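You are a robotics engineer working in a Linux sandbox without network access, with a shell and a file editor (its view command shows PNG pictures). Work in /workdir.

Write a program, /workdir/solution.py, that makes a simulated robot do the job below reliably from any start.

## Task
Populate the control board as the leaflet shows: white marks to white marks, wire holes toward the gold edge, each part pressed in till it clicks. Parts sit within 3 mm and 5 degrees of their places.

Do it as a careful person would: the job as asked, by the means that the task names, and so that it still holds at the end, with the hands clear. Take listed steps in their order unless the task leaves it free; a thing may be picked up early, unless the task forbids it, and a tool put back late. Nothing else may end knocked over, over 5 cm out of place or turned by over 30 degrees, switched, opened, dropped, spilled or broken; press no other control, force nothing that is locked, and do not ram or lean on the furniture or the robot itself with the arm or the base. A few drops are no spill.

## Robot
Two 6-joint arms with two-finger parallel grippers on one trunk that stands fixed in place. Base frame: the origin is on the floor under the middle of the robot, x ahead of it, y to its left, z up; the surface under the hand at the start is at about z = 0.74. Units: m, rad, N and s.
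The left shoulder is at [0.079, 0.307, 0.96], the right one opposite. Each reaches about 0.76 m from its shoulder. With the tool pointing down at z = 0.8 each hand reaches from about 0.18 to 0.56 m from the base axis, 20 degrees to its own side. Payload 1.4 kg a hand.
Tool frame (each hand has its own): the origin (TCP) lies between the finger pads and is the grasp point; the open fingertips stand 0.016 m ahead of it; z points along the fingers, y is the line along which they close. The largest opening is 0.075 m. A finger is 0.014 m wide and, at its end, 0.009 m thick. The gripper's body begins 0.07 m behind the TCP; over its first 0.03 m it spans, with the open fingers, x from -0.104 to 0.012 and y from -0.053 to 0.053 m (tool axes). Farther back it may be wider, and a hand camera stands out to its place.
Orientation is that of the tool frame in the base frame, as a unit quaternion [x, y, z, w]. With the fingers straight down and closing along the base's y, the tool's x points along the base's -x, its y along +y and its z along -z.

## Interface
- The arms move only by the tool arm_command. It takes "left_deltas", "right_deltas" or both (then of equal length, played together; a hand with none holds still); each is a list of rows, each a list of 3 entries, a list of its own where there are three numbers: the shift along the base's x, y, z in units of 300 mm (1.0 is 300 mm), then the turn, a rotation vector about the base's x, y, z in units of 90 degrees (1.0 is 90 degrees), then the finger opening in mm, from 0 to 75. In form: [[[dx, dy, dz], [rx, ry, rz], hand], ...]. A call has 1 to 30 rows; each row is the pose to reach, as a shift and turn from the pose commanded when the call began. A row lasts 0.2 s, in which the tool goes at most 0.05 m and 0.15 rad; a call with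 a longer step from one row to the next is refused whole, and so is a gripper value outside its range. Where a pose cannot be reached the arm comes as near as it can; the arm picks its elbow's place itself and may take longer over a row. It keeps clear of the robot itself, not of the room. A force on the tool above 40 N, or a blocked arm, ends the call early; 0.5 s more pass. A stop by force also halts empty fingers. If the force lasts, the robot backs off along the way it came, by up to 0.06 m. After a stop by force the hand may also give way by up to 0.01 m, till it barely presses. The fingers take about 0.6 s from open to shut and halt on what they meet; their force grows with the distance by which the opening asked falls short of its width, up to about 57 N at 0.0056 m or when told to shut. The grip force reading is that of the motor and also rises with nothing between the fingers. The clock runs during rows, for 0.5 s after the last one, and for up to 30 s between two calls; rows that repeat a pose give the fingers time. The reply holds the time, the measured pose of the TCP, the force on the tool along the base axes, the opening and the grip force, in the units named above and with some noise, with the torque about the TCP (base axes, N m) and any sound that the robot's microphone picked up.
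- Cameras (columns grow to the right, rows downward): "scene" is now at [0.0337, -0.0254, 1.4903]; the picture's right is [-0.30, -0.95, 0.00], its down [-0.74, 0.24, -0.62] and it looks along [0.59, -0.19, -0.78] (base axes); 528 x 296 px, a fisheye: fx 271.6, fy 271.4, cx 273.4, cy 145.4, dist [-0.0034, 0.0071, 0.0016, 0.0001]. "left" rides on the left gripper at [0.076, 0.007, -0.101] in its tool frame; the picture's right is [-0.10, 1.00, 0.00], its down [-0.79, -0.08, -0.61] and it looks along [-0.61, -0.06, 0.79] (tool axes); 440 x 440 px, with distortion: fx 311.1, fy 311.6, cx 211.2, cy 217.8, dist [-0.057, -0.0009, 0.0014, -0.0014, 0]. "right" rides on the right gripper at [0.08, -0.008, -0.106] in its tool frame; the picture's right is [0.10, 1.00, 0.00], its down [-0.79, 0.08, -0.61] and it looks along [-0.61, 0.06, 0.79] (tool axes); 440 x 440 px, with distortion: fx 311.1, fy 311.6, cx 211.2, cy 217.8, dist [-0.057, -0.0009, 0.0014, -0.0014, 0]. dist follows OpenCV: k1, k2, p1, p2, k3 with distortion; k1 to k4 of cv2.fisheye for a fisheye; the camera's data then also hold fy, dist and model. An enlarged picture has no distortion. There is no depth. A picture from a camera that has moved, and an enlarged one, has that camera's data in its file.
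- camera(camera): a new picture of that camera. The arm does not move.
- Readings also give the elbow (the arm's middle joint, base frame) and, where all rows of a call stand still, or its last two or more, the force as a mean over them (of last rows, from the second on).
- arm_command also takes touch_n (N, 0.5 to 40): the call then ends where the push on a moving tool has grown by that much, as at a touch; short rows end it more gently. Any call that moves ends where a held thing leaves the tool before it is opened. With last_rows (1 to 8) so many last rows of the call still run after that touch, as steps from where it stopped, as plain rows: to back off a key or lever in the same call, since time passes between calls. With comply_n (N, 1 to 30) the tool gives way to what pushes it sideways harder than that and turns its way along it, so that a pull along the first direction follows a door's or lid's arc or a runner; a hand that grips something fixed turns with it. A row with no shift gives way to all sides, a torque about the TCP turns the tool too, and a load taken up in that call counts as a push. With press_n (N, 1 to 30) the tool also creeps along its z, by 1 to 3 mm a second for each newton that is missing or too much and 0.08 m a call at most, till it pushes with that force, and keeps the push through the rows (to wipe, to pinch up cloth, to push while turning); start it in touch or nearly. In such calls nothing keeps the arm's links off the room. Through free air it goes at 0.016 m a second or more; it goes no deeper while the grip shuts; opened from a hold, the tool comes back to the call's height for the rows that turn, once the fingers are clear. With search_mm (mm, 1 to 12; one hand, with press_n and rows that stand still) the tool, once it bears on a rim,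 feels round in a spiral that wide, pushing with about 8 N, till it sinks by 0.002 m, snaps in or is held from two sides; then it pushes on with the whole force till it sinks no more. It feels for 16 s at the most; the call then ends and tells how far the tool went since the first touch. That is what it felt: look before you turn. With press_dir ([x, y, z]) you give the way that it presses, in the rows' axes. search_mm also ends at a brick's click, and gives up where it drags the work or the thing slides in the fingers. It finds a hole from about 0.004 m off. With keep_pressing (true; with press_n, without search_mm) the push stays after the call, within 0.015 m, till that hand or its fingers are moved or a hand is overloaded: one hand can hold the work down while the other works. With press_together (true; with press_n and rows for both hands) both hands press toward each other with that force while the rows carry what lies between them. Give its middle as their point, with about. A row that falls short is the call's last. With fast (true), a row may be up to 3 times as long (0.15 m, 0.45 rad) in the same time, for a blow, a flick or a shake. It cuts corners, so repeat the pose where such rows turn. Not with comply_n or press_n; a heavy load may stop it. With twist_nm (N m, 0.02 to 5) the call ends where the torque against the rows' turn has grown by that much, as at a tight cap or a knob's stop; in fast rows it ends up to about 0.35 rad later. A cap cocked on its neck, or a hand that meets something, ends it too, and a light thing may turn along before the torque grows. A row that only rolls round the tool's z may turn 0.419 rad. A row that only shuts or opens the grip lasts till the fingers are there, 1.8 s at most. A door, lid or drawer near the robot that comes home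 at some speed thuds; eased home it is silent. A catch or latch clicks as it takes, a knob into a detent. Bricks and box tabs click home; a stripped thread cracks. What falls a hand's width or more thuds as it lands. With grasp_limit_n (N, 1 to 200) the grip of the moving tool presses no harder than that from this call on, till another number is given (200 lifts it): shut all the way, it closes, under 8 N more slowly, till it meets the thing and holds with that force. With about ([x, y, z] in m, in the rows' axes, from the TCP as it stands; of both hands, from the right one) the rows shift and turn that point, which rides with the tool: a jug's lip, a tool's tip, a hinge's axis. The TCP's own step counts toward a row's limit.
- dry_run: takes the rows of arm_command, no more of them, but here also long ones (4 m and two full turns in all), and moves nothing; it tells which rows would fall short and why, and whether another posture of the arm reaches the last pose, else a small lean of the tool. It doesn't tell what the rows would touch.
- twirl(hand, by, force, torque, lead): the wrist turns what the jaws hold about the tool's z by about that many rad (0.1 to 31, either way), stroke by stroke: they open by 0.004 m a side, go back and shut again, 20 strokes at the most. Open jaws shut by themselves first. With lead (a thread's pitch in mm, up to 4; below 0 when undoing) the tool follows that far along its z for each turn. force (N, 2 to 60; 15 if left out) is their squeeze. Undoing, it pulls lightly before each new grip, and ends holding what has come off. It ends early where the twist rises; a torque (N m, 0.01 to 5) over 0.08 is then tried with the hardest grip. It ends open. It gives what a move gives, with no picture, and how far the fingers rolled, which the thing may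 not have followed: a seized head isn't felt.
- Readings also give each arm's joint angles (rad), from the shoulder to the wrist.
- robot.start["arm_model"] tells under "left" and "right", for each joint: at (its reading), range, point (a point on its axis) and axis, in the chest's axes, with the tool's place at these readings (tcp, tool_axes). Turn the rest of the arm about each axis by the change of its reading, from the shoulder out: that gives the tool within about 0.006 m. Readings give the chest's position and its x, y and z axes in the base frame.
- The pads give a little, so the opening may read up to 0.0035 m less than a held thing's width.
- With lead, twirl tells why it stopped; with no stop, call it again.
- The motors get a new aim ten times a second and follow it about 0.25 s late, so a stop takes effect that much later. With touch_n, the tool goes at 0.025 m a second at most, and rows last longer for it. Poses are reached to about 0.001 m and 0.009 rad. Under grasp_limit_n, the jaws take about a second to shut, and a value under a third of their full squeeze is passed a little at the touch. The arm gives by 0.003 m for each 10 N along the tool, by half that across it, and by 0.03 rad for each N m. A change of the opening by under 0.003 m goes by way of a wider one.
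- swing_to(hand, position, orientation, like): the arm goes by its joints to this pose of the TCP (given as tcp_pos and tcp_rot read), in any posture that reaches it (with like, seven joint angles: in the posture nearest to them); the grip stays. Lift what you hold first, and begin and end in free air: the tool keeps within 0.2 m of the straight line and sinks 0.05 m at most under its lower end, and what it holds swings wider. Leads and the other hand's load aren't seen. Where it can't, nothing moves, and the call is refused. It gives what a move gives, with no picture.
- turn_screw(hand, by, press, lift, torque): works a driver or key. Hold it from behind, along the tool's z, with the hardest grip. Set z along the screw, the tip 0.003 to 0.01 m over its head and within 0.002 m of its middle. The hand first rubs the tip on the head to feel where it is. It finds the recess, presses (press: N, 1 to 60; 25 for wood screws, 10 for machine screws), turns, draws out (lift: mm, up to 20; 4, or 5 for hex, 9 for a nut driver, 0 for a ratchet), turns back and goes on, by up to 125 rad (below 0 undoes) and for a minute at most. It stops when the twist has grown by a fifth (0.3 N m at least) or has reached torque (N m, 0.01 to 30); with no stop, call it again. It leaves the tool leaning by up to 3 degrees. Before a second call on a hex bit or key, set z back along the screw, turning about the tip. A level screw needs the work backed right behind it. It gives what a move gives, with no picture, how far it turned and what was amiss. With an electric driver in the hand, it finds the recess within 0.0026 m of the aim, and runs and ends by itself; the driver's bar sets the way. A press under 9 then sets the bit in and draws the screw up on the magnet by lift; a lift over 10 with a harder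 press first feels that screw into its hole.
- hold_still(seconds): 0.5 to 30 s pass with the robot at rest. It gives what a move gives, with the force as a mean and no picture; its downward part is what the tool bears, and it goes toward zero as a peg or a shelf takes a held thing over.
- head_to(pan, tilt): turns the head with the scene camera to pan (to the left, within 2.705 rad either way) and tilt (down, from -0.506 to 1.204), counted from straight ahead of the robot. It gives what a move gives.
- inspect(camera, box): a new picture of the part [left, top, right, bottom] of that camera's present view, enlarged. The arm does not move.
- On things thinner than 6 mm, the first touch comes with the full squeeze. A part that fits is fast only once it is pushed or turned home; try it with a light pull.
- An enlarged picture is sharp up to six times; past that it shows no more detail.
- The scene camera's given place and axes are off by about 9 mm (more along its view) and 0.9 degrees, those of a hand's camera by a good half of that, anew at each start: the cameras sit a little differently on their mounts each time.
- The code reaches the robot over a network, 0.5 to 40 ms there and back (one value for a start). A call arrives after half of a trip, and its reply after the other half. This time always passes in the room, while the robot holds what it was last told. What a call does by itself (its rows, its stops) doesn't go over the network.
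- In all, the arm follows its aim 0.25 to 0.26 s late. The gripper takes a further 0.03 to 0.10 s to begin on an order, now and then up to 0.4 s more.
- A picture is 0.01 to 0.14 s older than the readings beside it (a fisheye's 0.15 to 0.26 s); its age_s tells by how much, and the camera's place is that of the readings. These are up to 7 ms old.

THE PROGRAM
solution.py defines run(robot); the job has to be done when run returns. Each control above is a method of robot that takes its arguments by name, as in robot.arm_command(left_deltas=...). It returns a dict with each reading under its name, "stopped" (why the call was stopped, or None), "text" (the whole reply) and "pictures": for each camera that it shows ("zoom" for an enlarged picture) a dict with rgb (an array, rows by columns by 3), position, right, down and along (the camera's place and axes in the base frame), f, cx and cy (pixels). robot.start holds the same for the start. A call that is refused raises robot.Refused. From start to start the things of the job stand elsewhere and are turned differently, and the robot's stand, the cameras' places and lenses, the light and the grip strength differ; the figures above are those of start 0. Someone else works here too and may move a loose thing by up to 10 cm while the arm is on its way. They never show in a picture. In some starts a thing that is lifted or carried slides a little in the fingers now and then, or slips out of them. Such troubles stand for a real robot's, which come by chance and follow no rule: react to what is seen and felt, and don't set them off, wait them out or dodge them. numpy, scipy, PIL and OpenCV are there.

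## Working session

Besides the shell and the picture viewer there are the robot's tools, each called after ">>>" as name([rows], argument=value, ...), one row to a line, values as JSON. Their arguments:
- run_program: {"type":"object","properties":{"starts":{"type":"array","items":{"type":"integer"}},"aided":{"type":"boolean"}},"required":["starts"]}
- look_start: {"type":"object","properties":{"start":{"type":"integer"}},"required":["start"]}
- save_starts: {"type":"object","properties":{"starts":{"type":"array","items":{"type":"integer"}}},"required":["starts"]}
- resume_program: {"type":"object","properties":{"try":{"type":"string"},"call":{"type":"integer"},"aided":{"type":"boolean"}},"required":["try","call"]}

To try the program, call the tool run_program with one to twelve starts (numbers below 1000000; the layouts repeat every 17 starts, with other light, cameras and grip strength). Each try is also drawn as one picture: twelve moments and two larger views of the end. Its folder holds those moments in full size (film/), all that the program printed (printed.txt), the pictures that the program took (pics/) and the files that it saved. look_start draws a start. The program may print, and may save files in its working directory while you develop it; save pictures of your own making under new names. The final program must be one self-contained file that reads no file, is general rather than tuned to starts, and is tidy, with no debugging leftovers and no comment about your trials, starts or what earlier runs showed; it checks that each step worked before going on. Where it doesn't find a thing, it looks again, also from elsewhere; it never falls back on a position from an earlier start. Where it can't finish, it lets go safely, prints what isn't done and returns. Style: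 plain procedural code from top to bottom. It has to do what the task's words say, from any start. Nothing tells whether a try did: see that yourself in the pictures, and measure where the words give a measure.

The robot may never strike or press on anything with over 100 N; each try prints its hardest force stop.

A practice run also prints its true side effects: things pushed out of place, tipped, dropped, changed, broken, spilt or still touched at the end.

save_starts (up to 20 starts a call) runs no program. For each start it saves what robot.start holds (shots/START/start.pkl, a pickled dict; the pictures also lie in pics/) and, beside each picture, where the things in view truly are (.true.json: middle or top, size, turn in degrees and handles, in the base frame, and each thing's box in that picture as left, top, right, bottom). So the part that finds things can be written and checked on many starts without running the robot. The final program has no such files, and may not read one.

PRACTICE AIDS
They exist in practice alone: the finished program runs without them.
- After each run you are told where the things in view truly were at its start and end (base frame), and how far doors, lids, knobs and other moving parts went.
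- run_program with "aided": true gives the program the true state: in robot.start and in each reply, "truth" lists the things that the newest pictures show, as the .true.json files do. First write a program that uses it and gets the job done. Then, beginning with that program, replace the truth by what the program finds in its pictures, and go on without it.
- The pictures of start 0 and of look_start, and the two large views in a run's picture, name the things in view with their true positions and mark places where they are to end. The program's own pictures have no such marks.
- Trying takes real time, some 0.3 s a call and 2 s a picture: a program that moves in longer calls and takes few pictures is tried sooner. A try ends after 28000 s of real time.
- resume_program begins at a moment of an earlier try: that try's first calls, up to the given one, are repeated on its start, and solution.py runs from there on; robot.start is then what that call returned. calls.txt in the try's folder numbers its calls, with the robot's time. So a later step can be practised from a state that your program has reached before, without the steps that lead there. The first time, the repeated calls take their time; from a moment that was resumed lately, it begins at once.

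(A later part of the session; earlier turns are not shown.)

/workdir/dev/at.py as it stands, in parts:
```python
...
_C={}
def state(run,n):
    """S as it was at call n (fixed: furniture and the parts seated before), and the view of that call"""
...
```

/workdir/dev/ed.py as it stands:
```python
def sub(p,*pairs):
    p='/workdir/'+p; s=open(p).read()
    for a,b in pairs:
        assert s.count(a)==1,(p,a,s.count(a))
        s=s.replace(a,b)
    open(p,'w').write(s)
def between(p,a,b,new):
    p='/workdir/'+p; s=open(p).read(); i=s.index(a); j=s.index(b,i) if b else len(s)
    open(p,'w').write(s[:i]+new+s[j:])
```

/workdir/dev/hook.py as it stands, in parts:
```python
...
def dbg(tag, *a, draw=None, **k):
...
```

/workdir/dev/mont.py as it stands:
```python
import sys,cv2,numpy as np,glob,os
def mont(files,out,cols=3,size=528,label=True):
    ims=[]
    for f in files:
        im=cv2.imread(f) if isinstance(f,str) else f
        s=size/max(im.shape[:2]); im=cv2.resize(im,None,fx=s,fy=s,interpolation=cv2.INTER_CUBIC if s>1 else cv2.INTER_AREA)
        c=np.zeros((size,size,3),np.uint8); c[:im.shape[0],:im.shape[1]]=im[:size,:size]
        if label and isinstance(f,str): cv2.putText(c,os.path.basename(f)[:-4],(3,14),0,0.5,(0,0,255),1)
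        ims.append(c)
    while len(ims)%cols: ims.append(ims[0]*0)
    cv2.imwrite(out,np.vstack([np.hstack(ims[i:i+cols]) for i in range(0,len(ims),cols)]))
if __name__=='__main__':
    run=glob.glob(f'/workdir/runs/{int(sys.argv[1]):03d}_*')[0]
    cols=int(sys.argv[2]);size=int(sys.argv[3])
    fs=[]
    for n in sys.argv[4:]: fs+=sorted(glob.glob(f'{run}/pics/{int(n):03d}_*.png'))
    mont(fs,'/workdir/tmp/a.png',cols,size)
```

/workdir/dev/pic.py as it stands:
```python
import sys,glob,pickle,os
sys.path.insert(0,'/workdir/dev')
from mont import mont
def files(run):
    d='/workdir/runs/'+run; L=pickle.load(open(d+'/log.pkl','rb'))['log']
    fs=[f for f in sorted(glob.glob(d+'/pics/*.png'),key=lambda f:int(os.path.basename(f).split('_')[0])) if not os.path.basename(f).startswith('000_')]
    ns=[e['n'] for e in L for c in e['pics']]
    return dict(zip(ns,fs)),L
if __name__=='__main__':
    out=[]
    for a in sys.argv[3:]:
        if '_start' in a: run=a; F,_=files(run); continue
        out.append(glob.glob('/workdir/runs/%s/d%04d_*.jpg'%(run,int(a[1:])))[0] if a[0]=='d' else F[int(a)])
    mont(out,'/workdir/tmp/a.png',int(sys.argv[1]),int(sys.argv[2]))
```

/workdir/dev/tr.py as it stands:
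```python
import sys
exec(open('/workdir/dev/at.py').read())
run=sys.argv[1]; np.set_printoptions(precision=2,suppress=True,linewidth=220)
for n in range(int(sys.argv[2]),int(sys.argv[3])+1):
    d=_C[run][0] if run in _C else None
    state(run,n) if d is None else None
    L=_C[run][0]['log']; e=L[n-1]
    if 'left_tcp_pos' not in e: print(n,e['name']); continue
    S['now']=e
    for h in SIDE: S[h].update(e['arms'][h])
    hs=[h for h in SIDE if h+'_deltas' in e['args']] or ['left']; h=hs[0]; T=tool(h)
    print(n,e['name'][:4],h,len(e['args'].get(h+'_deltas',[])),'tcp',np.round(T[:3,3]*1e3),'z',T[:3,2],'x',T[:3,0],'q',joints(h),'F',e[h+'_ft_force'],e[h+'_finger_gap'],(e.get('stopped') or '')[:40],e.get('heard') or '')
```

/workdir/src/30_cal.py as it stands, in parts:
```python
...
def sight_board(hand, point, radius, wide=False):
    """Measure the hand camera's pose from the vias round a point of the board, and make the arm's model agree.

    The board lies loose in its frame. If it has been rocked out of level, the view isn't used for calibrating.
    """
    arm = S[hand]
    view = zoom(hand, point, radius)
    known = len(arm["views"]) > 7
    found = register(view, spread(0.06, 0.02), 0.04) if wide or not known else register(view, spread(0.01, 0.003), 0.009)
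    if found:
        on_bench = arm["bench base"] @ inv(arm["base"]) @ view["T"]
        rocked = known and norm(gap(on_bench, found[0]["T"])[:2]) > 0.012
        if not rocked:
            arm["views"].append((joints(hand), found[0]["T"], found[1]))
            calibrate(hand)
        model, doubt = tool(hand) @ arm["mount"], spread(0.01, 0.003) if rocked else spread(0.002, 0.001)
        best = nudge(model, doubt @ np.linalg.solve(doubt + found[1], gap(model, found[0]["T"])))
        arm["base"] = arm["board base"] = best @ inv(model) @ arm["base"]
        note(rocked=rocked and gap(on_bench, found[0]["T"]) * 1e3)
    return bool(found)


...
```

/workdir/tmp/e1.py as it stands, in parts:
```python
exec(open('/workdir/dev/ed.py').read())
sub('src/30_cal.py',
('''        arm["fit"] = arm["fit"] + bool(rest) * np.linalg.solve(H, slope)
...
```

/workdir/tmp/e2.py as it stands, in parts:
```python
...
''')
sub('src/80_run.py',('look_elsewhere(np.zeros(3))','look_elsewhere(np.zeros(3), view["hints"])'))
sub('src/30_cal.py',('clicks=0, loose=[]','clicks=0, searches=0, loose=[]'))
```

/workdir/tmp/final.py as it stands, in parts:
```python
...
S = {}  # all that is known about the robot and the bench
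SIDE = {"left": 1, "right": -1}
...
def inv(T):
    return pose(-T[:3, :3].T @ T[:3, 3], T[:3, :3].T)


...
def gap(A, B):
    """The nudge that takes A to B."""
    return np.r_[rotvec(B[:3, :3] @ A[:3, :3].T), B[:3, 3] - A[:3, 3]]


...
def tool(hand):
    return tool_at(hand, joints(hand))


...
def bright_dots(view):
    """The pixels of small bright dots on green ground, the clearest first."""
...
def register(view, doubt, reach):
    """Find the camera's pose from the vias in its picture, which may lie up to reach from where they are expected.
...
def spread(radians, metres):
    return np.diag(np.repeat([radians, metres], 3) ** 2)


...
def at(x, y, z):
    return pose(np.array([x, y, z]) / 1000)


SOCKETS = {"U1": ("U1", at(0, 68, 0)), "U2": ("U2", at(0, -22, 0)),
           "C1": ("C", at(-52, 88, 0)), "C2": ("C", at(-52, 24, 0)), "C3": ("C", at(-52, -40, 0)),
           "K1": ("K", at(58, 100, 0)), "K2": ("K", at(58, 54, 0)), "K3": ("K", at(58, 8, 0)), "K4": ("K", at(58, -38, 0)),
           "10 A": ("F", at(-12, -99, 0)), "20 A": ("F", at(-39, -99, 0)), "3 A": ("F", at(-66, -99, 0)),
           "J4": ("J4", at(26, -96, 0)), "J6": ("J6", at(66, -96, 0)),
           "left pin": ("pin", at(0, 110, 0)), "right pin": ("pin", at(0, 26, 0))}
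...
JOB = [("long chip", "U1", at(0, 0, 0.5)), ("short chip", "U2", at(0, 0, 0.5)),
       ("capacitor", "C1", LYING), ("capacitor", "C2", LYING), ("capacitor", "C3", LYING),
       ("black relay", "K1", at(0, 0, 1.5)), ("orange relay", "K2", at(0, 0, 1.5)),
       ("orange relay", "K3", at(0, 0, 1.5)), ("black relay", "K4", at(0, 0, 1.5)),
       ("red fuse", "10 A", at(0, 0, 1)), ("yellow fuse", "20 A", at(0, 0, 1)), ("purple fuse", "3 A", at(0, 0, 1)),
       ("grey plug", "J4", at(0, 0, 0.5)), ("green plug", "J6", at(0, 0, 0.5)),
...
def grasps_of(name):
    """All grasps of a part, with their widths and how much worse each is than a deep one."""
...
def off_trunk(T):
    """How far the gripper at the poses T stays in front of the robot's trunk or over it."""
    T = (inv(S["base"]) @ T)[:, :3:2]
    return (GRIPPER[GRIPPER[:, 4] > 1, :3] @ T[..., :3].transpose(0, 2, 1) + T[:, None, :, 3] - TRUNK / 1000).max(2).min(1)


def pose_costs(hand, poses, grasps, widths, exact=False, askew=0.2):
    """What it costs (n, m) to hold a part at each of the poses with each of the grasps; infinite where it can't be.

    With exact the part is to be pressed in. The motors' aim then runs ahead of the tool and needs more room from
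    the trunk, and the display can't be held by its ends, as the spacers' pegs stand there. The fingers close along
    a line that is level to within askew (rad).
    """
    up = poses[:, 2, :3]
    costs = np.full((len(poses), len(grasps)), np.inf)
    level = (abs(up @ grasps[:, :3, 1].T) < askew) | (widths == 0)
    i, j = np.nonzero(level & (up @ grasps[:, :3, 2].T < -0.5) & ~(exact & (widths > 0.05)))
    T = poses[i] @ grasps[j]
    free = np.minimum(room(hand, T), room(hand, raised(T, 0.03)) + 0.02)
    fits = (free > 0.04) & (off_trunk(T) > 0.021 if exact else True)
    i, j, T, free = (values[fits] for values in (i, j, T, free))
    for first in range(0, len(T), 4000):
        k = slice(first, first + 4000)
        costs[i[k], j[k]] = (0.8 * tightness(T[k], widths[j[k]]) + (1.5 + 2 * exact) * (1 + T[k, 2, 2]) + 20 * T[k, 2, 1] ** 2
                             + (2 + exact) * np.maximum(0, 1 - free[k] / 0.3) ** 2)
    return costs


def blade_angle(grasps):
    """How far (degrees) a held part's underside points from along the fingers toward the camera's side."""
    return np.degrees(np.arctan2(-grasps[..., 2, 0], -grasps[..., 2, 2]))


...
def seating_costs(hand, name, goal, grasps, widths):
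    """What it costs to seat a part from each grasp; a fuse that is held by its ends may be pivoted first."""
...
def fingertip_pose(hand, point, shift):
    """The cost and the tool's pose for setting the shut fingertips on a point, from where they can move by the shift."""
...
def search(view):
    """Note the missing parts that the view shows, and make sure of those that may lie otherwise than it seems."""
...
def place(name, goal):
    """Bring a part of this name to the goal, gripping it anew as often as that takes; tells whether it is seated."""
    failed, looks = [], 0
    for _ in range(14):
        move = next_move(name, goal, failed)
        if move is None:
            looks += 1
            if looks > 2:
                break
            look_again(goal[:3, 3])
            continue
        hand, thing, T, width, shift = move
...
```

```bash
cd /workdir; python3 dev/pic.py 4 330 044_start124 262 263 264 265 267 268 269 270 2>&1 | tail -1; python3 dev/tr.py 044_start124 259 271 | cut -c1-150;  python3 dev/tr.py 044_start120 302 320 | cut -c1-170
```

```text
259 arm_ right 1 tcp [182. -64.   6.] z [ 0.49  0.3  -0.82] x [-0.7  -0.43 -0.57] q [ 0.53  1.17  0.97  0.41  1.55 -0.04] F [-1.4, -0.4, 1.2] 0.0165  
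260 arm_ right 5 tcp [183. -64.  29.] z [ 0.48  0.3  -0.82] x [-0.69 -0.44 -0.57] q [ 0.53  1.13  0.94  0.48  1.55 -0.04] F [-0.2, 0.0, -0.6] 0.0165  
261 arm_ right 14 tcp [-39. -43.  65.] z [-0.02  0.59 -0.82] x [-0.02 -0.82 -0.59] q [ 0.73  0.56  1.8   0.39  1.07 -0.74] F [1.5, 1.8, -1.1] 0.0165  
262 inspect
263 inspect
264 inspect
265 inspect
266 arm_ right 13 tcp [ -7. -30. 166.] z [-0.04  0.61 -0.8 ] x [-0.04 -0.81 -0.6 ] q [ 0.68  0.56  1.38  0.82  1.02 -0.77] F [-1.1, -1.1, -0.3] 0.0165
267 inspect
268 inspect
269 inspect
270 inspect
271 dry_run
302 arm_ left 5 tcp [ 23. 242.  41.] z [ 0. -0. -1.] x [-0.95 -0.31 -0.  ] q [-0.06  0.83  1.4   0.91  1.55  0.22] F [-0.9, -0.5, -2.1] 0.0194  
303 arm_ left 23 tcp [56. 59. 43.] z [-0.01 -0.   -1.  ] x [-0.01  1.   -0.  ] q [ 0.46  0.98  1.09  1.09  1.53 -1.14] F [0.1, 0.0, 0.5] 0.0194  
304 inspect
305 inspect
306 arm_ left 3 tcp [55. 59. 37.] z [ 0.01 -0.04 -1.  ] x [ 0.01  1.   -0.03] q [ 0.46  0.95  1.18  1.01  1.51 -1.16] F [0.3, -1.0, -0.3] 0.0194  
307 arm_ left 3 tcp [55. 59. 36.] z [ 0.01 -0.04 -1.  ] x [ 0.01  1.   -0.04] q [ 0.45  0.95  1.19  1.    1.51 -1.17] F [-3.2, 0.3, 0.6] 0.0194  
308 arm_ left 3 tcp [55. 57. 36.] z [ 0.01 -0.05 -1.  ] x [ 0.01  1.   -0.04] q [ 0.46  0.95  1.18  1.01  1.5  -1.17] F [-0.8, 0.9, 0.4] 0.0194  
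309 arm_ left 5 tcp [57. 58. 35.] z [ 0.01 -0.05 -1.  ] x [ 0.01  1.   -0.04] q [ 0.45  0.95  1.18  1.    1.5  -1.16] F [-3.7, 0.7, 3.4] 0.0194  
310 arm_ left 3 tcp [56. 58. 35.] z [ 0.01 -0.05 -1.  ] x [ 0.01  1.   -0.04] q [ 0.45  0.95  1.17  1.01  1.5  -1.17] F [-3.1, 1.9, 1.8] 0.0194  
311 arm_ left 3 tcp [56. 58. 36.] z [ 0.01 -0.05 -1.  ] x [ 0.01  1.   -0.04] q [ 0.45  0.95  1.17  1.01  1.5  -1.17] F [-4.1, 1.5, 1.0] 0.0194  
312 arm_ left 3 tcp [56. 58. 35.] z [ 0.01 -0.05 -1.  ] x [ 0.01  1.   -0.04] q [ 0.45  0.95  1.18  1.    1.5  -1.17] F [-4.9, 2.2, 1.7] 0.0194  
313 arm_ left 5 tcp [56. 58. 35.] z [ 0.02 -0.05 -1.  ] x [ 0.01  1.   -0.04] q [ 0.46  0.95  1.19  1.    1.5  -1.16] F [-3.5, 2.3, 4.4] 0.0194  
314 arm_ left 3 tcp [57. 59. 36.] z [ 0.02 -0.05 -1.  ] x [ 0.01  1.   -0.04] q [ 0.45  0.95  1.18  1.    1.5  -1.17] F [-4.3, 0.8, 0.6] 0.0194  
315 arm_ left 3 tcp [56. 58. 35.] z [ 0.02 -0.05 -1.  ] x [ 0.01  1.   -0.04] q [ 0.45  0.95  1.18  1.    1.5  -1.16] F [-1.6, 1.1, 1.1] 0.0194  
316 arm_ left 3 tcp [56. 57. 35.] z [ 0.01 -0.04 -1.  ] x [ 0.01  1.   -0.04] q [ 0.46  0.95  1.18  1.    1.5  -1.17] F [-4.5, 2.8, 2.3] 0.0194  
317 arm_ left 5 tcp [56. 59. 35.] z [ 0.02 -0.05 -1.  ] x [ 0.01  1.   -0.04] q [ 0.45  0.95  1.19  0.99  1.5  -1.16] F [-2.8, 1.5, 4.9] 0.0194  
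318 arm_ left 3 tcp [56. 59. 35.] z [ 0.02 -0.05 -1.  ] x [ 0.01  1.   -0.04] q [ 0.45  0.95  1.19  1.    1.5  -1.16] F [-2.1, 1.0, 2.4] 0.0194  
319 arm_ left 3 tcp [56. 59. 36.] z [ 0.01 -0.04 -1.  ] x [ 0.01  1.   -0.04] q [ 0.45  0.95  1.18  1.01  1.5  -1.17] F [-4.7, 1.6, 2.4] 0.0194  
320 arm_ left 3 tcp [56. 58. 36.] z [ 0.02 -0.05 -1.  ] x [ 0.01  1.   -0.05] q [ 0.45  0.94  1.19  1.    1.5  -1.17] F [-0.7, -0.4, 3.0] 0.0194  
```

View /workdir/tmp/a.png

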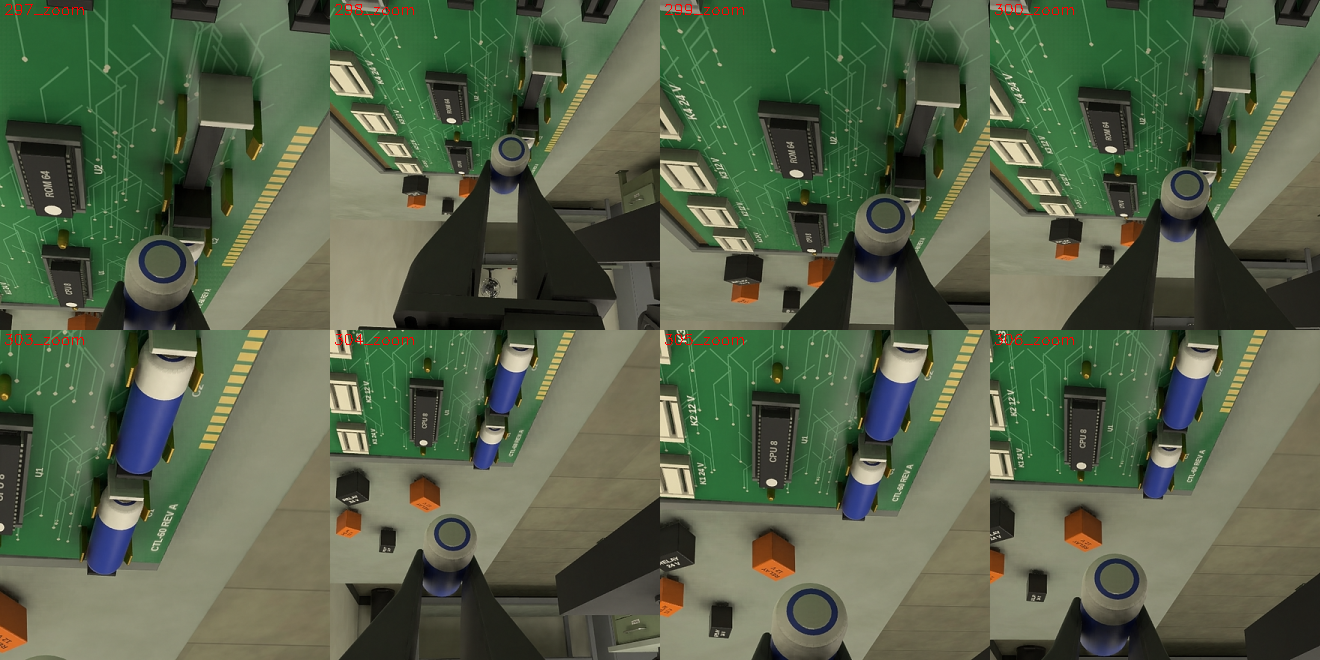

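```bash
cd /workdir; cat dev/tr.py; cat > tmp/t11.py <<'E'
exec(open('/workdir/dev/at.py').read())
import sys
run=sys.argv[1]
for n in map(int,sys.argv[2:]):
    v=state(run,n); h=_C[run][0]['log'][n-1]['args']['camera']
    print(n,h,'tool',np.round(tool(h)[:3,3]*1e3),'eye',np.round(v['T'][:3,3]*1e3),'dots',len(bright_dots(v)))
    for nm,T in (('as is',v['T']),('bench',S[h]['bench base']@inv(S[h]['base'])@v['T'])):
      for sp,reach in((spread(0.01,0.003),0.009),(spread(0.06,0.02),0.04)):
        f=register(dict(v,T=T),sp,reach)
        if f:
            D=f[0]['T']@inv(T); print('   ',nm,reach,np.round(gap(T,f[0]['T'])*1e3,1),'at board',np.round(D[:3,3]*1e3,1))
E
OMP_NUM_THREADS=1 python3 tmp/t11.py 044_start124 223 262 263 264 265 268
```

```text
import sys
exec(open('/workdir/dev/at.py').read())
run=sys.argv[1]; np.set_printoptions(precision=2,suppress=True,linewidth=220)
for n in range(int(sys.argv[2]),int(sys.argv[3])+1):
    d=_C[run][0] if run in _C else None
    state(run,n) if d is None else None
    L=_C[run][0]['log']; e=L[n-1]
    if 'left_tcp_pos' not in e: print(n,e['name']); continue
    S['now']=e
    for h in SIDE: S[h].update(e['arms'][h])
    hs=[h for h in SIDE if h+'_deltas' in e['args']] or ['left']; h=hs[0]; T=tool(h)
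    print(n,e['name'][:4],h,len(e['args'].get(h+'_deltas',[])),'tcp',np.round(T[:3,3]*1e3),'z',T[:3,2],'x',T[:3,0],'q',joints(h),'F',e[h+'_ft_force'],e[h+'_finger_gap'],(e.get('stopped') or '')[:40],e.get('heard') or '')
223 right tool [-48.  25.  68.] eye [ 25.  -4. 171.] dots 137
    as is 0.009 [-5.7 -3.8  3.2 -2.5 -1.   0.1] at board [-2.8 -2.1 -0.9]
262 right tool [-39. -43.  65.] eye [ -28. -167.  104.] dots 215
263 right tool [-39. -43.  65.] eye [ -28. -167.  104.] dots 220
264 right tool [-39. -43.  65.] eye [ -28. -167.  104.] dots 220
265 right tool [-39. -43.  65.] eye [ -28. -167.  104.] dots 220
268 right tool [ -7. -30. 166.] eye [   3. -156.  202.] dots 210
```

```bash
cd /workdir; python3 - <<'E'
exec(open('/workdir/dev/ed.py').read())
sub('src/30_cal.py',('best @ inv(model) @ arm["base"]','best @ np.linalg.inv(model) @ arm["base"]'))
E
cat > tmp/t12.py <<'E'
exec(open('/workdir/dev/at.py').read())
for n in (190,200,206,212,226):
    state('044_start124',n); R=S['right']['board base'][:3,:3]; print(n,abs(R@R.T-np.eye(3)).max(),abs(S['right']['mount'][:3,:3]@S['right']['mount'][:3,:3].T-np.eye(3)).max())
E
python3 tmp/t12.py; f(){ cut -c1-165 | grep -v "dragged\|wipe\|pressed\|eased" | awk '/ok=False/{n++; last=$1; next} {if(n) print "   nosight x" n " to " last; n=0; print}'; }; awk '$1>=413 && $1<800' runs/044_start128/dbg.txt | f | head -90
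```

```text
190 0.0002209475537695571 8.868246932592726e-05
200 0.0008797184146926984 8.868246932592726e-05
206 0.002852825534507719 8.868246932592726e-05
212 0.0088007262880625 8.868246932592726e-05
226 0.026948648141773113 8.868246932592726e-05
413 left clicked=True
413 ===== yellow fuse
414 choice right cost=2.20 tilt=10.01 width=19.00 at=[ -35.3 -261.2  -13.3]
417 seen yellow fuse score=0.92 shift=[-2.7 -0.6  0.1] yaw=-0.89
419 down miss=[ 0.8  0.8  0.7  0.4 -1.6 -0.1] height=1.83 spare=10
420 shut gap=17.90 width=19.00
422 grasp score=0.63 change=[ 8.1 -6.6 -6.2 -2.1  0.1 -0.1]
422 pivot start=79.62 end=20.00 hinge=[-6.3  0.1 13. ] ok=-45.00 x=[ 45.6 -96.   18.5]
437       ! None stopped in row 4 (right hand): the held thing left the tool; the commanded pose is now the measured one []
441 LOST
451    fallen yellow fuse score=0.78 share=1.00 at=[ 49.5 -96.9   4.4]
451 survey [('yellow fuse', 0.73)]
459 closer yellow fuse score=0.86 at=[ 46.5 -97.5   3.8] up=[-1.   0.2  0.2] fallen=True
461 drag right after=9.11 cost=0.05 shift=[-12.5 -70.9   0. ] climb=0.24
466 seen yellow fuse score=0.88 shift=[0.1 0.7 1.7] yaw=0.09
481       ! None stopped in row 3 (right hand): the force on the tool passed its limit at 40 N (the readings are from after the stop); the commanded pose is now the 
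493    fallen yellow fuse score=0.88 share=1.00 at=[ 48.9 -98.4   2.8]
493 survey [('yellow fuse', 0.83)]
502 closer yellow fuse score=0.89 at=[ 47.8 -98.6   3.4] up=[-1.   0.1  0.1] fallen=True
504 drag right after=8.21 cost=0.14 shift=[ -66.  -114.3    0. ] climb=0.30
508 seen yellow fuse score=0.87 shift=[-0.6  0.3 -0.4] yaw=-2.95
542    fallen yellow fuse score=0.87 share=1.00 at=[ 49.1 -98.5   2.5]
542 survey [('yellow fuse', 0.82)]
551 closer yellow fuse score=0.88 at=[ 47.4 -98.6   2.9] up=[-1.  -0.   0.1] fallen=True
552 choice right cost=11.18 tilt=-38.25 width=26.00 at=[ 47.4 -98.6   2.9]
556 seen yellow fuse score=0.63 shift=[-0.3 -0.1  0.2] yaw=2.64
560 down miss=[ 4.1 -3.5 -0.8 -1.3  0.9 -0.7] height=2.18 spare=6
561 shut gap=18.80 width=26.00
573    fallen yellow fuse score=0.89 share=0.98 at=[ 46.6 -97.2   2.8]
573 survey [('yellow fuse', 0.84)]
582 closer yellow fuse score=0.83 at=[ 43.5 -98.8   4.4] up=[-1.  -0.3  0.1] fallen=True
584 drag right after=8.55 cost=0.21 shift=[ 14.6 -82.7   0. ] climb=0.18
588 seen yellow fuse score=0.74 shift=[-0.6  0.9 -0. ] yaw=7.81
616    fallen yellow fuse score=0.90 share=0.98 at=[  45.8 -100.1    3.3]
616 survey [('yellow fuse', 0.85)]
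624 closer yellow fuse score=0.90 at=[  44.1 -100.5    2.7] up=[-1. -0.  0.] fallen=True
625 choice right cost=11.09 tilt=-40.91 width=20.00 at=[  44.1 -100.5    2.7]
629 seen yellow fuse score=0.75 shift=[ 0.9 -0.1 -0.1] yaw=-0.54
631 down miss=[ 2.8 -0.2  0.5  0.9  0.4  1.3] height=2.74 spare=10
632 down again miss=[ 0.5 -6.6 -0.8  0.8  1.5  0.4]
633 shut gap=11.80 width=20.00
645    fallen yellow fuse score=0.90 share=1.00 at=[  47.1 -100.1    3. ]
645 survey [('yellow fuse', 0.85)]
653 closer yellow fuse score=0.84 at=[  44.4 -100.3    4.8] up=[-1.   0.2 -0.2] fallen=True
654 choice right cost=10.94 tilt=-29.07 width=26.00 at=[  44.4 -100.3    4.8]
658 seen yellow fuse score=0.65 shift=[-2.4 -2.7 -0. ] yaw=6.88
660 down miss=[-2.  -4.9 -3.7  0.5 -0.8  4. ] height=6.21 spare=6
661 down miss=[-0.7 -0.6 -0.1  0.8 -0.1  3.6] height=6.21 spare=6
663 down again miss=[ 3.4  3.5  3.9 -0.2  0.2  2.2]
664 shut gap=0.20 width=26.00
676    fallen yellow fuse score=0.92 share=1.00 at=[ 47.6 -99.2   2.5]
676 survey [('yellow fuse', 0.87)]
685 closer yellow fuse score=0.85 at=[  44.8 -100.2    2.6] up=[-1.  0.  0.] fallen=True
686 choice right cost=14.60 tilt=-39.59 width=20.00 at=[  44.8 -100.2    2.6]
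690 seen yellow fuse score=0.78 shift=[ 0.3 -0.   0.4] yaw=0.13
692 down miss=[ 2.9 -0.9 -1.1 -0.1 -0.5  0.1] height=2.76 spare=10
693 shut gap=13.10 width=20.00
705    fallen yellow fuse score=0.91 share=1.00 at=[  47.6 -104.2    2.7]
705 survey [('yellow fuse', 0.86)]
713 closer yellow fuse score=0.87 at=[  44.8 -105.1    2.8] up=[-1. -0.  0.] fallen=True
715 drag right after=12.93 cost=0.82 shift=[-42.  -72.7   0. ] climb=0.48
719 seen yellow fuse score=0.75 shift=[-0.8  0.7  0.7] yaw=-0.77
748    fallen yellow fuse score=0.95 share=1.00 at=[  47.2 -116.8    2.9]
748 survey [('yellow fuse', 0.9)]
756 closer yellow fuse score=0.93 at=[  45.3 -117.5    3.1] up=[-1. -0. -0.] fallen=True
757 choice right cost=8.61 tilt=-45.59 width=20.00 at=[  45.3 -117.5    3.1]
761 seen yellow fuse score=0.86 shift=[-0.9  0.2  0.4] yaw=-0.13
763 down miss=[ 1.8 -4.2 -0.5  0.3 -0.   1. ] height=3.11 spare=6
764 shut gap=18.50 width=20.00
766 grasp score=0.73 change=[10.8 72.   3.9 -1.4  0.1  2.1]
769 set down cost=4.59 at=[ -80.2 -430.     2. ] miss=[ 1.7  9.4  8.6 -0.9  0.4 -1.3]
771 layover (np.int64(192), np.int64(0), np.int64(0))
772 choice right cost=1.07 tilt=10.00 width=19.00 at=[ -80.  -440.   -13.3]
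775 seen yellow fuse score=0.94 shift=[-1.6 -0.1 -0.6] yaw=0.81
777 down miss=[ 3.4 -3.5  0.4  0.3 -0.6 -0.3] height=0.60 spare=10
778 shut gap=17.40 width=19.00
780 grasp score=0.77 change=[-3.1 -3.1 -7.6 -0.4 -0.1  0.2]
780 pivot start=79.82 end=20.00 hinge=[-3.4 -0.1 14.2] ok=-45.00 x=[ 45.6 -96.   18.5]
```

```bash
cd /workdir; python3 dev/tr.py 044_start128 422 441 | cut -c1-190; awk '$1>=422 && $1<442' runs/044_start128/dbg.txt | cut -c1-150; cat > tmp/t13.py <<'E'
import glob,re,numpy as np
R=[]
for f in sorted(glob.glob('runs/03[7-9]*_start*/dbg.txt')+glob.glob('runs/04*_start*/dbg.txt')):
    cur=None
    for l in open(f):
        m=re.search(r' pivot start=([-\d.]+).*hinge=\[(.*?)\] ok=(\S+)',l)
        if m and m.group(3)!='False': cur=[f.split('/')[1],l.split()[0],float(m.group(1))]+[float(x) for x in m.group(2).split()]
        elif cur and ' pivoted ' in l: R.append(cur+[1]); cur=None
        elif cur and ' LOST' in l: R.append(cur+[0]); cur=None
print(len(R),[r for r in R if not r[-1]])
A=np.array([r[2:] for r in R]); print(np.percentile(A,[0,2,10,50,90,98,100],axis=0).round(1))
E
python3 tmp/t13.py
```

```text
422 inspect
423 arm_ right 15 tcp [ 30. -96.  56.] z [ 0.7   0.   -0.71] x [-0.71  0.   -0.7 ] q [ 0.44  0.64  1.85 -0.04  1.89  0.33] F [3.0, -0.1, -0.4] 0.0179  
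424 inspect
425 arm_ right 4 tcp [ 35. -98.  32.] z [ 0.7  -0.01 -0.71] x [-0.71  0.01 -0.7 ] q [ 0.43  0.71  1.84 -0.1   1.89  0.33] F [-1.5, -0.6, 0.8] 0.0179  
426 arm_ right 1 tcp [ 37. -98.  33.] z [ 0.71 -0.   -0.71] x [-0.71 -0.   -0.71] q [ 0.43  0.71  1.84 -0.11  1.89  0.32] F [-3.9, -1.3, 2.4] 0.019  
427 arm_ right 3 tcp [ 35. -95.  22.] z [ 0.71  0.01 -0.7 ] x [-0.7  -0.   -0.71] q [ 0.43  0.74  1.85 -0.15  1.89  0.32] F [-2.6, -2.2, -0.4] 0.019  
428 arm_ right 3 tcp [ 38. -97.  25.] z [ 0.71 -0.   -0.7 ] x [-0.7   0.   -0.71] q [ 0.43  0.73  1.84 -0.14  1.89  0.32] F [1.5, 0.9, -1.5] 0.019  
429 arm_ right 3 tcp [ 35. -95.  24.] z [ 0.71  0.   -0.71] x [-0.71 -0.   -0.71] q [ 0.43  0.73  1.84 -0.13  1.89  0.32] F [0.5, 1.2, 0.7] 0.019  
430 arm_ right 4 tcp [ 34. -96.  23.] z [ 0.71  0.   -0.71] x [-0.71 -0.   -0.71] q [ 0.43  0.73  1.85 -0.15  1.89  0.32] F [3.1, 0.4, -2.0] 0.019  
431 arm_ right 4 tcp [ 33. -96.  24.] z [ 0.71  0.   -0.7 ] x [-0.7   0.   -0.71] q [ 0.44  0.72  1.87 -0.16  1.89  0.32] F [4.0, 0.8, -1.1] 0.019  
432 arm_ right 4 tcp [ 33. -96.  24.] z [ 0.71  0.   -0.7 ] x [-0.7   0.   -0.71] q [ 0.44  0.72  1.87 -0.16  1.89  0.32] F [3.1, -0.6, -1.6] 0.019  
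433 arm_ right 4 tcp [ 33. -96.  24.] z [ 0.71  0.   -0.7 ] x [-0.7   0.   -0.71] q [ 0.44  0.72  1.87 -0.16  1.89  0.32] F [4.7, 0.6, -1.2] 0.019  
434 arm_ right 4 tcp [ 32. -95.  25.] z [ 0.71  0.01 -0.7 ] x [-0.7  -0.   -0.71] q [ 0.44  0.72  1.87 -0.16  1.89  0.32] F [5.3, 1.5, -1.0] 0.019  
435 arm_ right 4 tcp [ 31. -96.  24.] z [ 0.71  0.   -0.71] x [-0.71 -0.   -0.71] q [ 0.44  0.72  1.87 -0.15  1.89  0.32] F [5.9, 1.4, -1.2] 0.0191  
436 arm_ right 4 tcp [ 26. -97.  24.] z [ 0.7   0.   -0.71] x [-0.71 -0.01 -0.7 ] q [ 0.44  0.71  1.89 -0.14  1.89  0.32] F [2.9, 0.9, -0.9] 0.0189  
437 arm_ right 4 tcp [ 20. -97.  24.] z [ 0.7  -0.   -0.72] x [-0.72 -0.01 -0.7 ] q [ 0.45  0.7   1.9  -0.14  1.89  0.33] F [-3.0, -2.5, 0.3] 0.0086 stopped in row 4 (right hand): the held  
438 arm_ right 3 tcp [ 20. -97.  25.] z [ 0.7  -0.   -0.72] x [-0.72 -0.01 -0.7 ] q [ 0.45  0.69  1.9  -0.14  1.89  0.32] F [0.5, 0.6, -0.2] 0.0001  
439 arm_ right 3 tcp [ 25. -97.  26.] z [ 0.7   0.   -0.72] x [-0.72 -0.01 -0.7 ] q [ 0.44  0.7   1.88 -0.13  1.89  0.32] F [-2.6, -0.7, 0.8] 0.0001  
440 arm_ right 1 tcp [ 25. -97.  26.] z [ 0.7   0.   -0.72] x [-0.72 -0.01 -0.7 ] q [ 0.44  0.7   1.88 -0.13  1.89  0.32] F [-2.1, -0.8, 1.3] 0.0001  
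441 arm_ right 5 tcp [ 26. -98.  45.] z [ 0.7   0.   -0.72] x [-0.72 -0.01 -0.7 ] q [ 0.44  0.65  1.87 -0.06  1.88  0.32] F [0.5, 0.0, -1.0] 0.0001  
422 grasp score=0.63 change=[ 8.1 -6.6 -6.2 -2.1  0.1 -0.1]
422 pivot start=79.62 end=20.00 hinge=[-6.3  0.1 13. ] ok=-45.00 x=[ 45.6 -96.   18.5]
430    wipe force=1.88 miss=[ 0.9  0.4 -0.2] past=-19.59 felt=[ 3.1  0.4 -2. ]
431    wipe force=2.47 miss=[1.5 0.4 1.1] past=-19.07 felt=[ 4.   0.8 -1.1]
432    wipe force=3.13 miss=[1.7 0.4 1. ] past=-18.73 felt=[ 3.1 -0.6 -1.6]
433    wipe force=3.93 miss=[2.  0.3 1. ] past=-18.73 felt=[ 4.7  0.6 -1.2]
434    wipe force=4.33 miss=[1.  1.3 1.3] past=-17.72 felt=[ 5.3  1.5 -1. ]
435    wipe force=4.51 miss=[0.5 0.2 0.8] past=-16.18 felt=[ 5.9  1.4 -1.2]
436    wipe force=3.35 miss=[-2.9 -0.6  0.1] past=-11.26 felt=[ 2.9  0.9 -0.9]
437       ! None stopped in row 4 (right hand): the held thing left the tool; the commanded pose is now the measured one []
437    wipe force=2.00 miss=[-3.4 -0.9 -1.7] past=-5.89 felt=[-3.  -2.5  0.3]
441 LOST
205 [['044_start128', '422', 79.62, -6.3, 0.1, 13.0, 0]]
[[ 9.5 -7.8 -0.6 12.2  0. ]
 [69.9 -6.3 -0.5 13.   1. ]
 [72.  -5.4 -0.3 14.   1. ]
 [75.1 -4.   0.  14.8  1. ]
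 [79.8 -2.8  0.4 15.5  1. ]
 [80.5 -2.   0.6 16.1  1. ]
 [89.5 -0.4  0.8 17.   1. ]]
```

```bash
cd /workdir; f(){ cut -c1-165 | grep -v "dragged\|wipe\|eased" | awk '/ok=False/{n++; last=$1; next} {if(n) print "   nosight x" n " to " last; n=0; print}'; }; awk '$1>=616 && $1<705' runs/044_start127/dbg.txt | f | head -40; echo; awk '$1>=167 && $1<270' runs/044_start121/dbg.txt | f | head -32; echo;  awk '$1>=362 && $1<450' runs/044_start118/dbg.txt | f | head -32
```

```text
616 left clicked=True
616 ===== green plug
617 choice right cost=2.77 tilt=-55.00 width=15.00 at=[ -15.9 -334.7   -4.9]
620 seen green plug score=0.77 shift=[-1.6 -1.5 -1.3] yaw=0.05
622 down miss=[ 0.9 -1.9 -3.2  2.  -0.3  1.2] height=11.20 spare=10
623 down again miss=[ 0.8 -1.9  0.8 -0.6  0.4 -1.1]
624 shut gap=13.70 width=15.00
626       ! None stopped in row 10 (right hand): the held thing left the tool; the commanded pose is now the measured one []
628 left clicked=False
628 LOST
638    fallen green plug score=0.91 share=0.95 at=[ -23.7 -338.5   -8.3]
638    fallen green plug score=0.74 share=0.99 at=[35.9 24.8 36.8]
638    fallen green plug score=0.74 share=0.58 at=[21.3 75.1 12. ]
638    fallen green plug score=0.75 share=0.99 at=[ 39.8 -19.3  29.7]
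638    fallen green plug score=0.77 share=1.00 at=[ 53.  -16.2  16.2]
638    fallen green plug score=0.65 share=0.57 at=[ 20.4 -23.6  10.7]
638 survey [('green plug', 0.86)]
644 closer green plug score=0.93 at=[ -22.  -337.2   -8.5] up=[-1.  0.  0.] fallen=True
645 choice right cost=7.87 tilt=34.57 width=32.50 at=[ -22.  -337.2   -8.5]
648 seen green plug score=0.94 shift=[ 0.5 -2.9 -0.6] yaw=-0.39
653 down miss=[ 3.6 12.   0.9 -3.1 -0.6 -1.4] height=6.48 spare=6
655 down again miss=[-0.2  6.3 -5.4 -1.8 -0.3  1.1]
656 shut gap=31.20 width=32.50
   nosight x8 to 668
671 set down cost=5.18 at=[ -88.5 -454.6    3.5] miss=[ 8.7 -3.6 -6.2  0.4  0.6  0.1]
673 layover (np.int64(2), np.int64(0), np.int64(0))
674 choice right cost=1.54 tilt=-40.00 width=32.50 at=[ -80.  -440.    -4.9]
677 seen green plug score=0.89 shift=[ 0.1  2.5 -1.1] yaw=0.03
682 down miss=[ 4.2  8.8 -5.5 -3.   0.3 -1. ] height=11.20 spare=10
684 down again miss=[ 2.1  3.3  1.7 -2.   1.7 -0.3]
685 shut gap=31.10 width=32.50
   nosight x1 to 688
690 grasp score=0.87 change=[-2.5  2.1  4.2 -0.3  0.6 -0.2]
   nosight x1 to 695
695 entered miss=[0.9 1.3 6.6] tilt=-40.12
   nosight x1 to 700
700 entered miss=[0.7 1.5 7.6] tilt=-40.12
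704 entered miss=[ 2.2 -0.6  6.7] tilt=-40.12

167 left clicked=True
167 ===== capacitor
168 choice right cost=3.87 tilt=34.99 width=18.00 at=[  40.3 -280.1   11.1]
171 seen capacitor score=0.85 shift=[-0.1 -1.8  0.1] yaw=0
173 down miss=[-4.5  7.5 -4.1 -1.1 -1.6 -0.1] height=18.60 spare=10
174 shut gap=16.40 width=18.00
177 layover None
177 LOST
178       ! None stopped in row 1 (right hand): the held thing left the tool; the commanded pose is now the measured one []
189    fallen capacitor score=0.79 share=0.99 at=[ 214.4 -117.2   -2. ]
189    fallen green plug score=0.83 share=1.00 at=[ 153.4 -168.4   -7.8]
189    fallen green plug score=0.74 share=0.16 at=[-79.5  66.9  13. ]
189 survey [('green plug', 0.78), ('capacitor', 0.74)]
196 closer green plug score=0.93 at=[ 152.  -164.1   -5.1] up=[-0.  0.  1.] fallen=True
202 closer capacitor score=0.87 at=[ 221.  -119.3   -6.6] up=[-0.4  0.9  0.1] fallen=True
204 drag right after=2.15 cost=0.47 shift=[-24.   0.   0.] climb=0.00
207 seen capacitor score=0.83 shift=[-0.4  1.4  0.4] yaw=-2.52
227    fallen capacitor score=0.78 share=0.96 at=[ 188.3 -122.5   -5.5]
227    fallen green plug score=0.85 share=1.00 at=[ 143.  -156.2    0.9]
227    fallen green plug score=0.75 share=0.15 at=[-79.3  67.   12.5]
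227 survey [('green plug', 0.8), ('capacitor', 0.73)]
233 closer green plug score=0.86 at=[ 153.7 -165.9   -4.8] up=[-0.2  0.   1. ] fallen=True
240 closer capacitor score=0.88 at=[ 190.4 -120.6   -6.7] up=[0.1 1.  0. ] fallen=True
241 choice right cost=1.58 tilt=-32.41 width=18.00 at=[ 190.4 -120.6   -6.7]
244 seen capacitor score=0.85 shift=[0.6 0.3 0. ] yaw=0.15
247 down miss=[ 1.4 -2.9  2.5 -0.2  1.2  2.9] height=7.15 spare=10
249 down again miss=[ 4.1 -1.1 -0.   0.   0.1 -0.5]
250 shut gap=16.60 width=18.00
254 grasp score=0.75 change=[  0.2 -28.7  -2.    0.9  -0.   -3.8]
259 entered miss=[-2.  -1.2 10.1] tilt=-33.36
260 pressed force=5 miss=[-5.8 -5.3 -1.6  0.2 -1.2  4.7] felt=[0.3 0.6 3.6]
261       ! snap None []

362 left clicked=True
362 ===== black relay
363 choice left cost=1.06 tilt=-35.02 width=21.00 at=[194.8  88.9  -1.3]
366 seen black relay score=0.90 shift=[ 1.2  0.3 -0.3] yaw=-0.89
369 down miss=[-1.  -5.4  1.5  0.8 -0.   3.1] height=10.95 spare=10
370 down again miss=[-0.2 -3.6  1.6  0.5  0.2  1.2]
371 shut gap=19.80 width=21.00
375 grasp score=0.45 change=[-5.5  1.5 23.3 -4.2 -0.2  2.2]
377 entered miss=[ 1.7 -1.5  4.3] tilt=-35.08
379 entered miss=[ 0.9 -2.1  5.2] tilt=-35.08
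382 entered miss=[-0.5 -2.9  4.6] tilt=-35.08
386 entered miss=[ 2.1 -0.5  3.8] tilt=-35.08
391 entered miss=[ 1.8 -0.1  4.6] tilt=-35.08
396 entered miss=[ 0.4 -0.2  4.5] tilt=-35.08
397 pressed force=5 miss=[1.6 0.7 6.5 0.7 1.6 2.7] felt=[ 0.8 -0.2  6.3]
398 pressed force=12 miss=[ 6.6 -1.5  4.7  0.1  1.7  0.4] felt=[ 1.1 -1.  15.7]
399 pressed force=19 miss=[17.4  9.1  2.2 -2.6  4.1 -3.8] felt=[ 0.  -0.5 21. ]
403 wiggle travel=13.22
406 grasp score=0.41 change=[ -10.9 -346.4   20.8   -3.4    0.2   -5.8]
409 set down cost=3.55 at=[-93.6 231.   10. ] miss=[-3.8 -0.9  0.4  0.  -0.9  5. ]
412 layover (np.int64(29), np.int64(0), np.int64(1))
415 choice right cost=0.47 tilt=-25.00 width=21.00 at=[-100.   220.    -1.3]
419 seen black relay score=0.91 shift=[ 7.6 14.5  0.5] yaw=2.47
420 choice right cost=0.64 tilt=-25.00 width=21.00 at=[-92.4 234.5  -1.3]
423 seen black relay score=0.92 shift=[-0.5 -0.   0.7] yaw=-0.09
425 down miss=[ 2.3  0.4 -1.5 -1.1  1.5  1.8] height=13.50 spare=10
427 down again miss=[ 0.9  1.8  4.2 -1.6  1.2  0.2]
428 shut gap=19.90 width=21.00
432 grasp score=0.76 change=[ -3.6  10.2 -18.2   0.3  -0.6  -2.3]
437 entered miss=[-0.1  0.2  6. ] tilt=-25.58
438 pressed force=5 miss=[ 0.9 -2.3  0.1 -0.7  0.2  3.4] felt=[ 0.2 -0.1  7.1]
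439 pressed force=12 miss=[-3.5 -3.   0.1 -0.6 -1.   0.1] felt=[-1.1 -0.9 12. ]
```

```bash
cd /workdir; python3 dev/tr.py 044_start127 657 669 | cut -c1-150 | grep -v inspect; python3 dev/pic.py 4 330 044_start127 660 661 663 665 666 668 688 689 2>&1 | tail -1
```

```text
657 arm_ right 5 tcp [ -25. -348.   26.] z [ 0.09  0.56 -0.82] x [0.14 0.81 0.57] q [-0.15  0.83  1.72  0.63  0.95  1.61] F [0.7, -0.6, -1.6] 0.0312  
658 arm_ right 25 tcp [ 48. -96.  85.] z [ 0.81  0.   -0.58] x [-0.58 -0.01 -0.81] q [0.7  0.85 1.41 0.11 2.1  0.48] F [-3.2, -3.4, 0.4] 0.0312  
659 arm_ right 3 tcp [ 49. -97.  34.] z [ 0.82  0.   -0.58] x [-0.58 -0.   -0.82] q [ 0.7   0.95  1.45 -0.05  2.1   0.47] F [-2.8, -2.9, 1.6] 0.0312  
664 arm_ right 9 tcp [ 50. -97.  92.] z [ 0.82 -0.   -0.57] x [-0.57 -0.01 -0.82] q [0.7  0.84 1.41 0.11 2.1  0.47] F [-0.6, 0.1, -0.8] 0.0312  
669 dry_run
```

View /workdir/tmp/a.png

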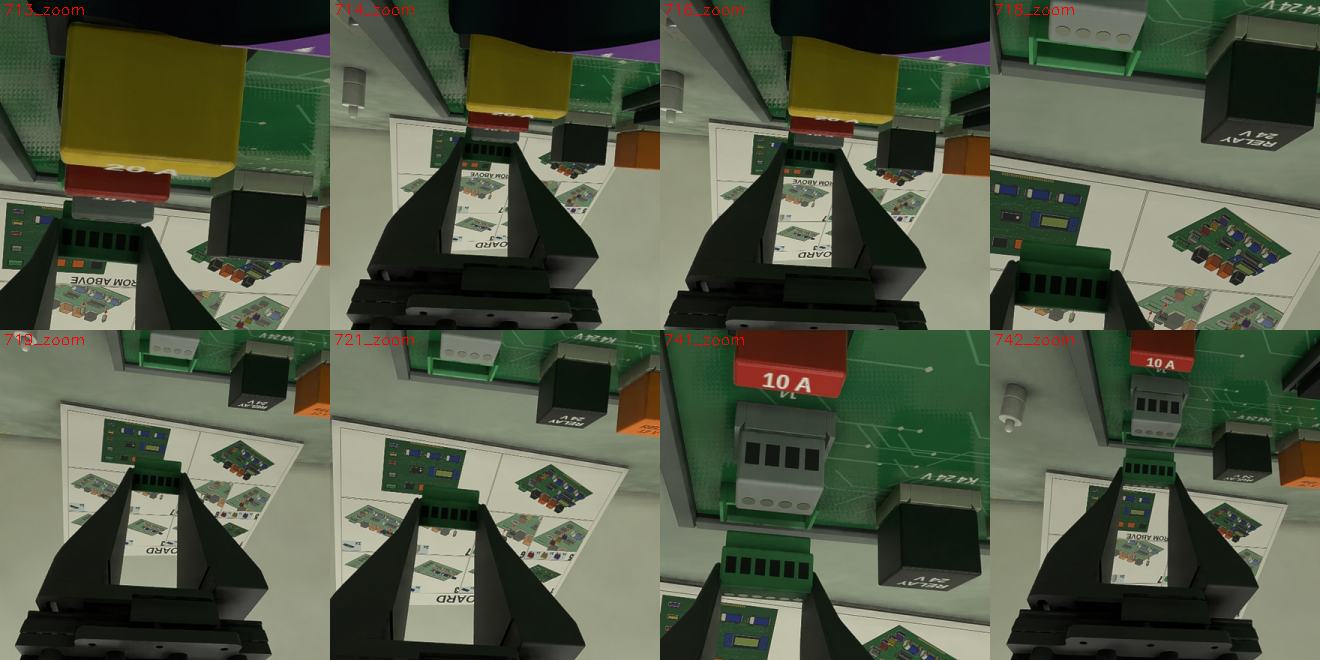

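```bash
cd /workdir; python3 - <<'E'
exec(open('/workdir/dev/ed.py').read())
sub('src/50_plan.py',('''    fits = (free > 0.04) & (off_trunk(T) > 0.021 if exact else True)
''','''    fits = free > 0.04
    if exact:
        blind = (T[:, 2, 0] < -0.73) & (T[:, 1, 3] < -0.07) & (widths[j] > 0)
        fits &= (off_trunk(T) > 0.021) & (widths[j] < 0.05) & ~blind
'''),(''' & (up @ grasps[:, :3, 2].T < -0.5) & ~(exact & (widths > 0.05)))''',''' & (up @ grasps[:, :3, 2].T < -0.5))'''),
('''    With exact the part is to be pressed in. The motors' aim then runs ahead of the tool and needs more room from
    the trunk, and the display can't be held by its ends, as the spacers' pegs stand there. The fingers close along
    a line that is level to within askew (rad).
''','''    With exact the part is to be pressed in. The motors' aim then runs ahead of the tool and needs more room from
    the trunk; the display can't be held by its ends, as the spacers' pegs stand there; and in the row of the fuses
    the camera sees no vias if it hangs low. The fingers close along a line that is level to within askew (rad).
'''))
sub('src/80_run.py',('for _ in range(14):','for _ in range(22):'))
E
./mk.sh; python3 dev/final.py tmp/final.py; cat > tmp/t14.py <<'E'
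exec(open('/workdir/dev/at.py').read())
import time
state('044_start127',646)
for name,i in (('green plug',13),('grey plug',12),('red fuse',9),('display',16),('capacitor',3)):
    goal=SOCKETS[JOB[i][1]][1]@JOB[i][2]; g,w,f=grasps_of(name)
    for h in SIDE:
        c=seating_costs(h,name,goal,g,w); ok=c<np.inf
        print(name,h,ok.sum(),c.min().round(2),np.unique(np.round(blade_angle(g[ok])))[[0,-1]] if ok.any() else None)
print(fingertip_pose('right',np.array([0.066,-0.096,0.03]),0*Z)[0])
E
OMP_NUM_THREADS=1 python3 tmp/t14.py
```

```text
unused local survey hints
2086 lines; longest 147 ; over 130: 14
green plug left 16 0.47 [25. 45.]
green plug right 9 0.82 [-40.  45.]
grey plug left 14 1.04 [15. 45.]
grey plug right 10 1.28 [25. 45.]
red fuse left 0 inf None
red fuse right 0 inf None
display left 192 0.0 [-55.  55.]
display right 12 1.93 [50. 55.]
capacitor left 0 inf None
capacitor right 0 inf None
0.8188444490835773
```

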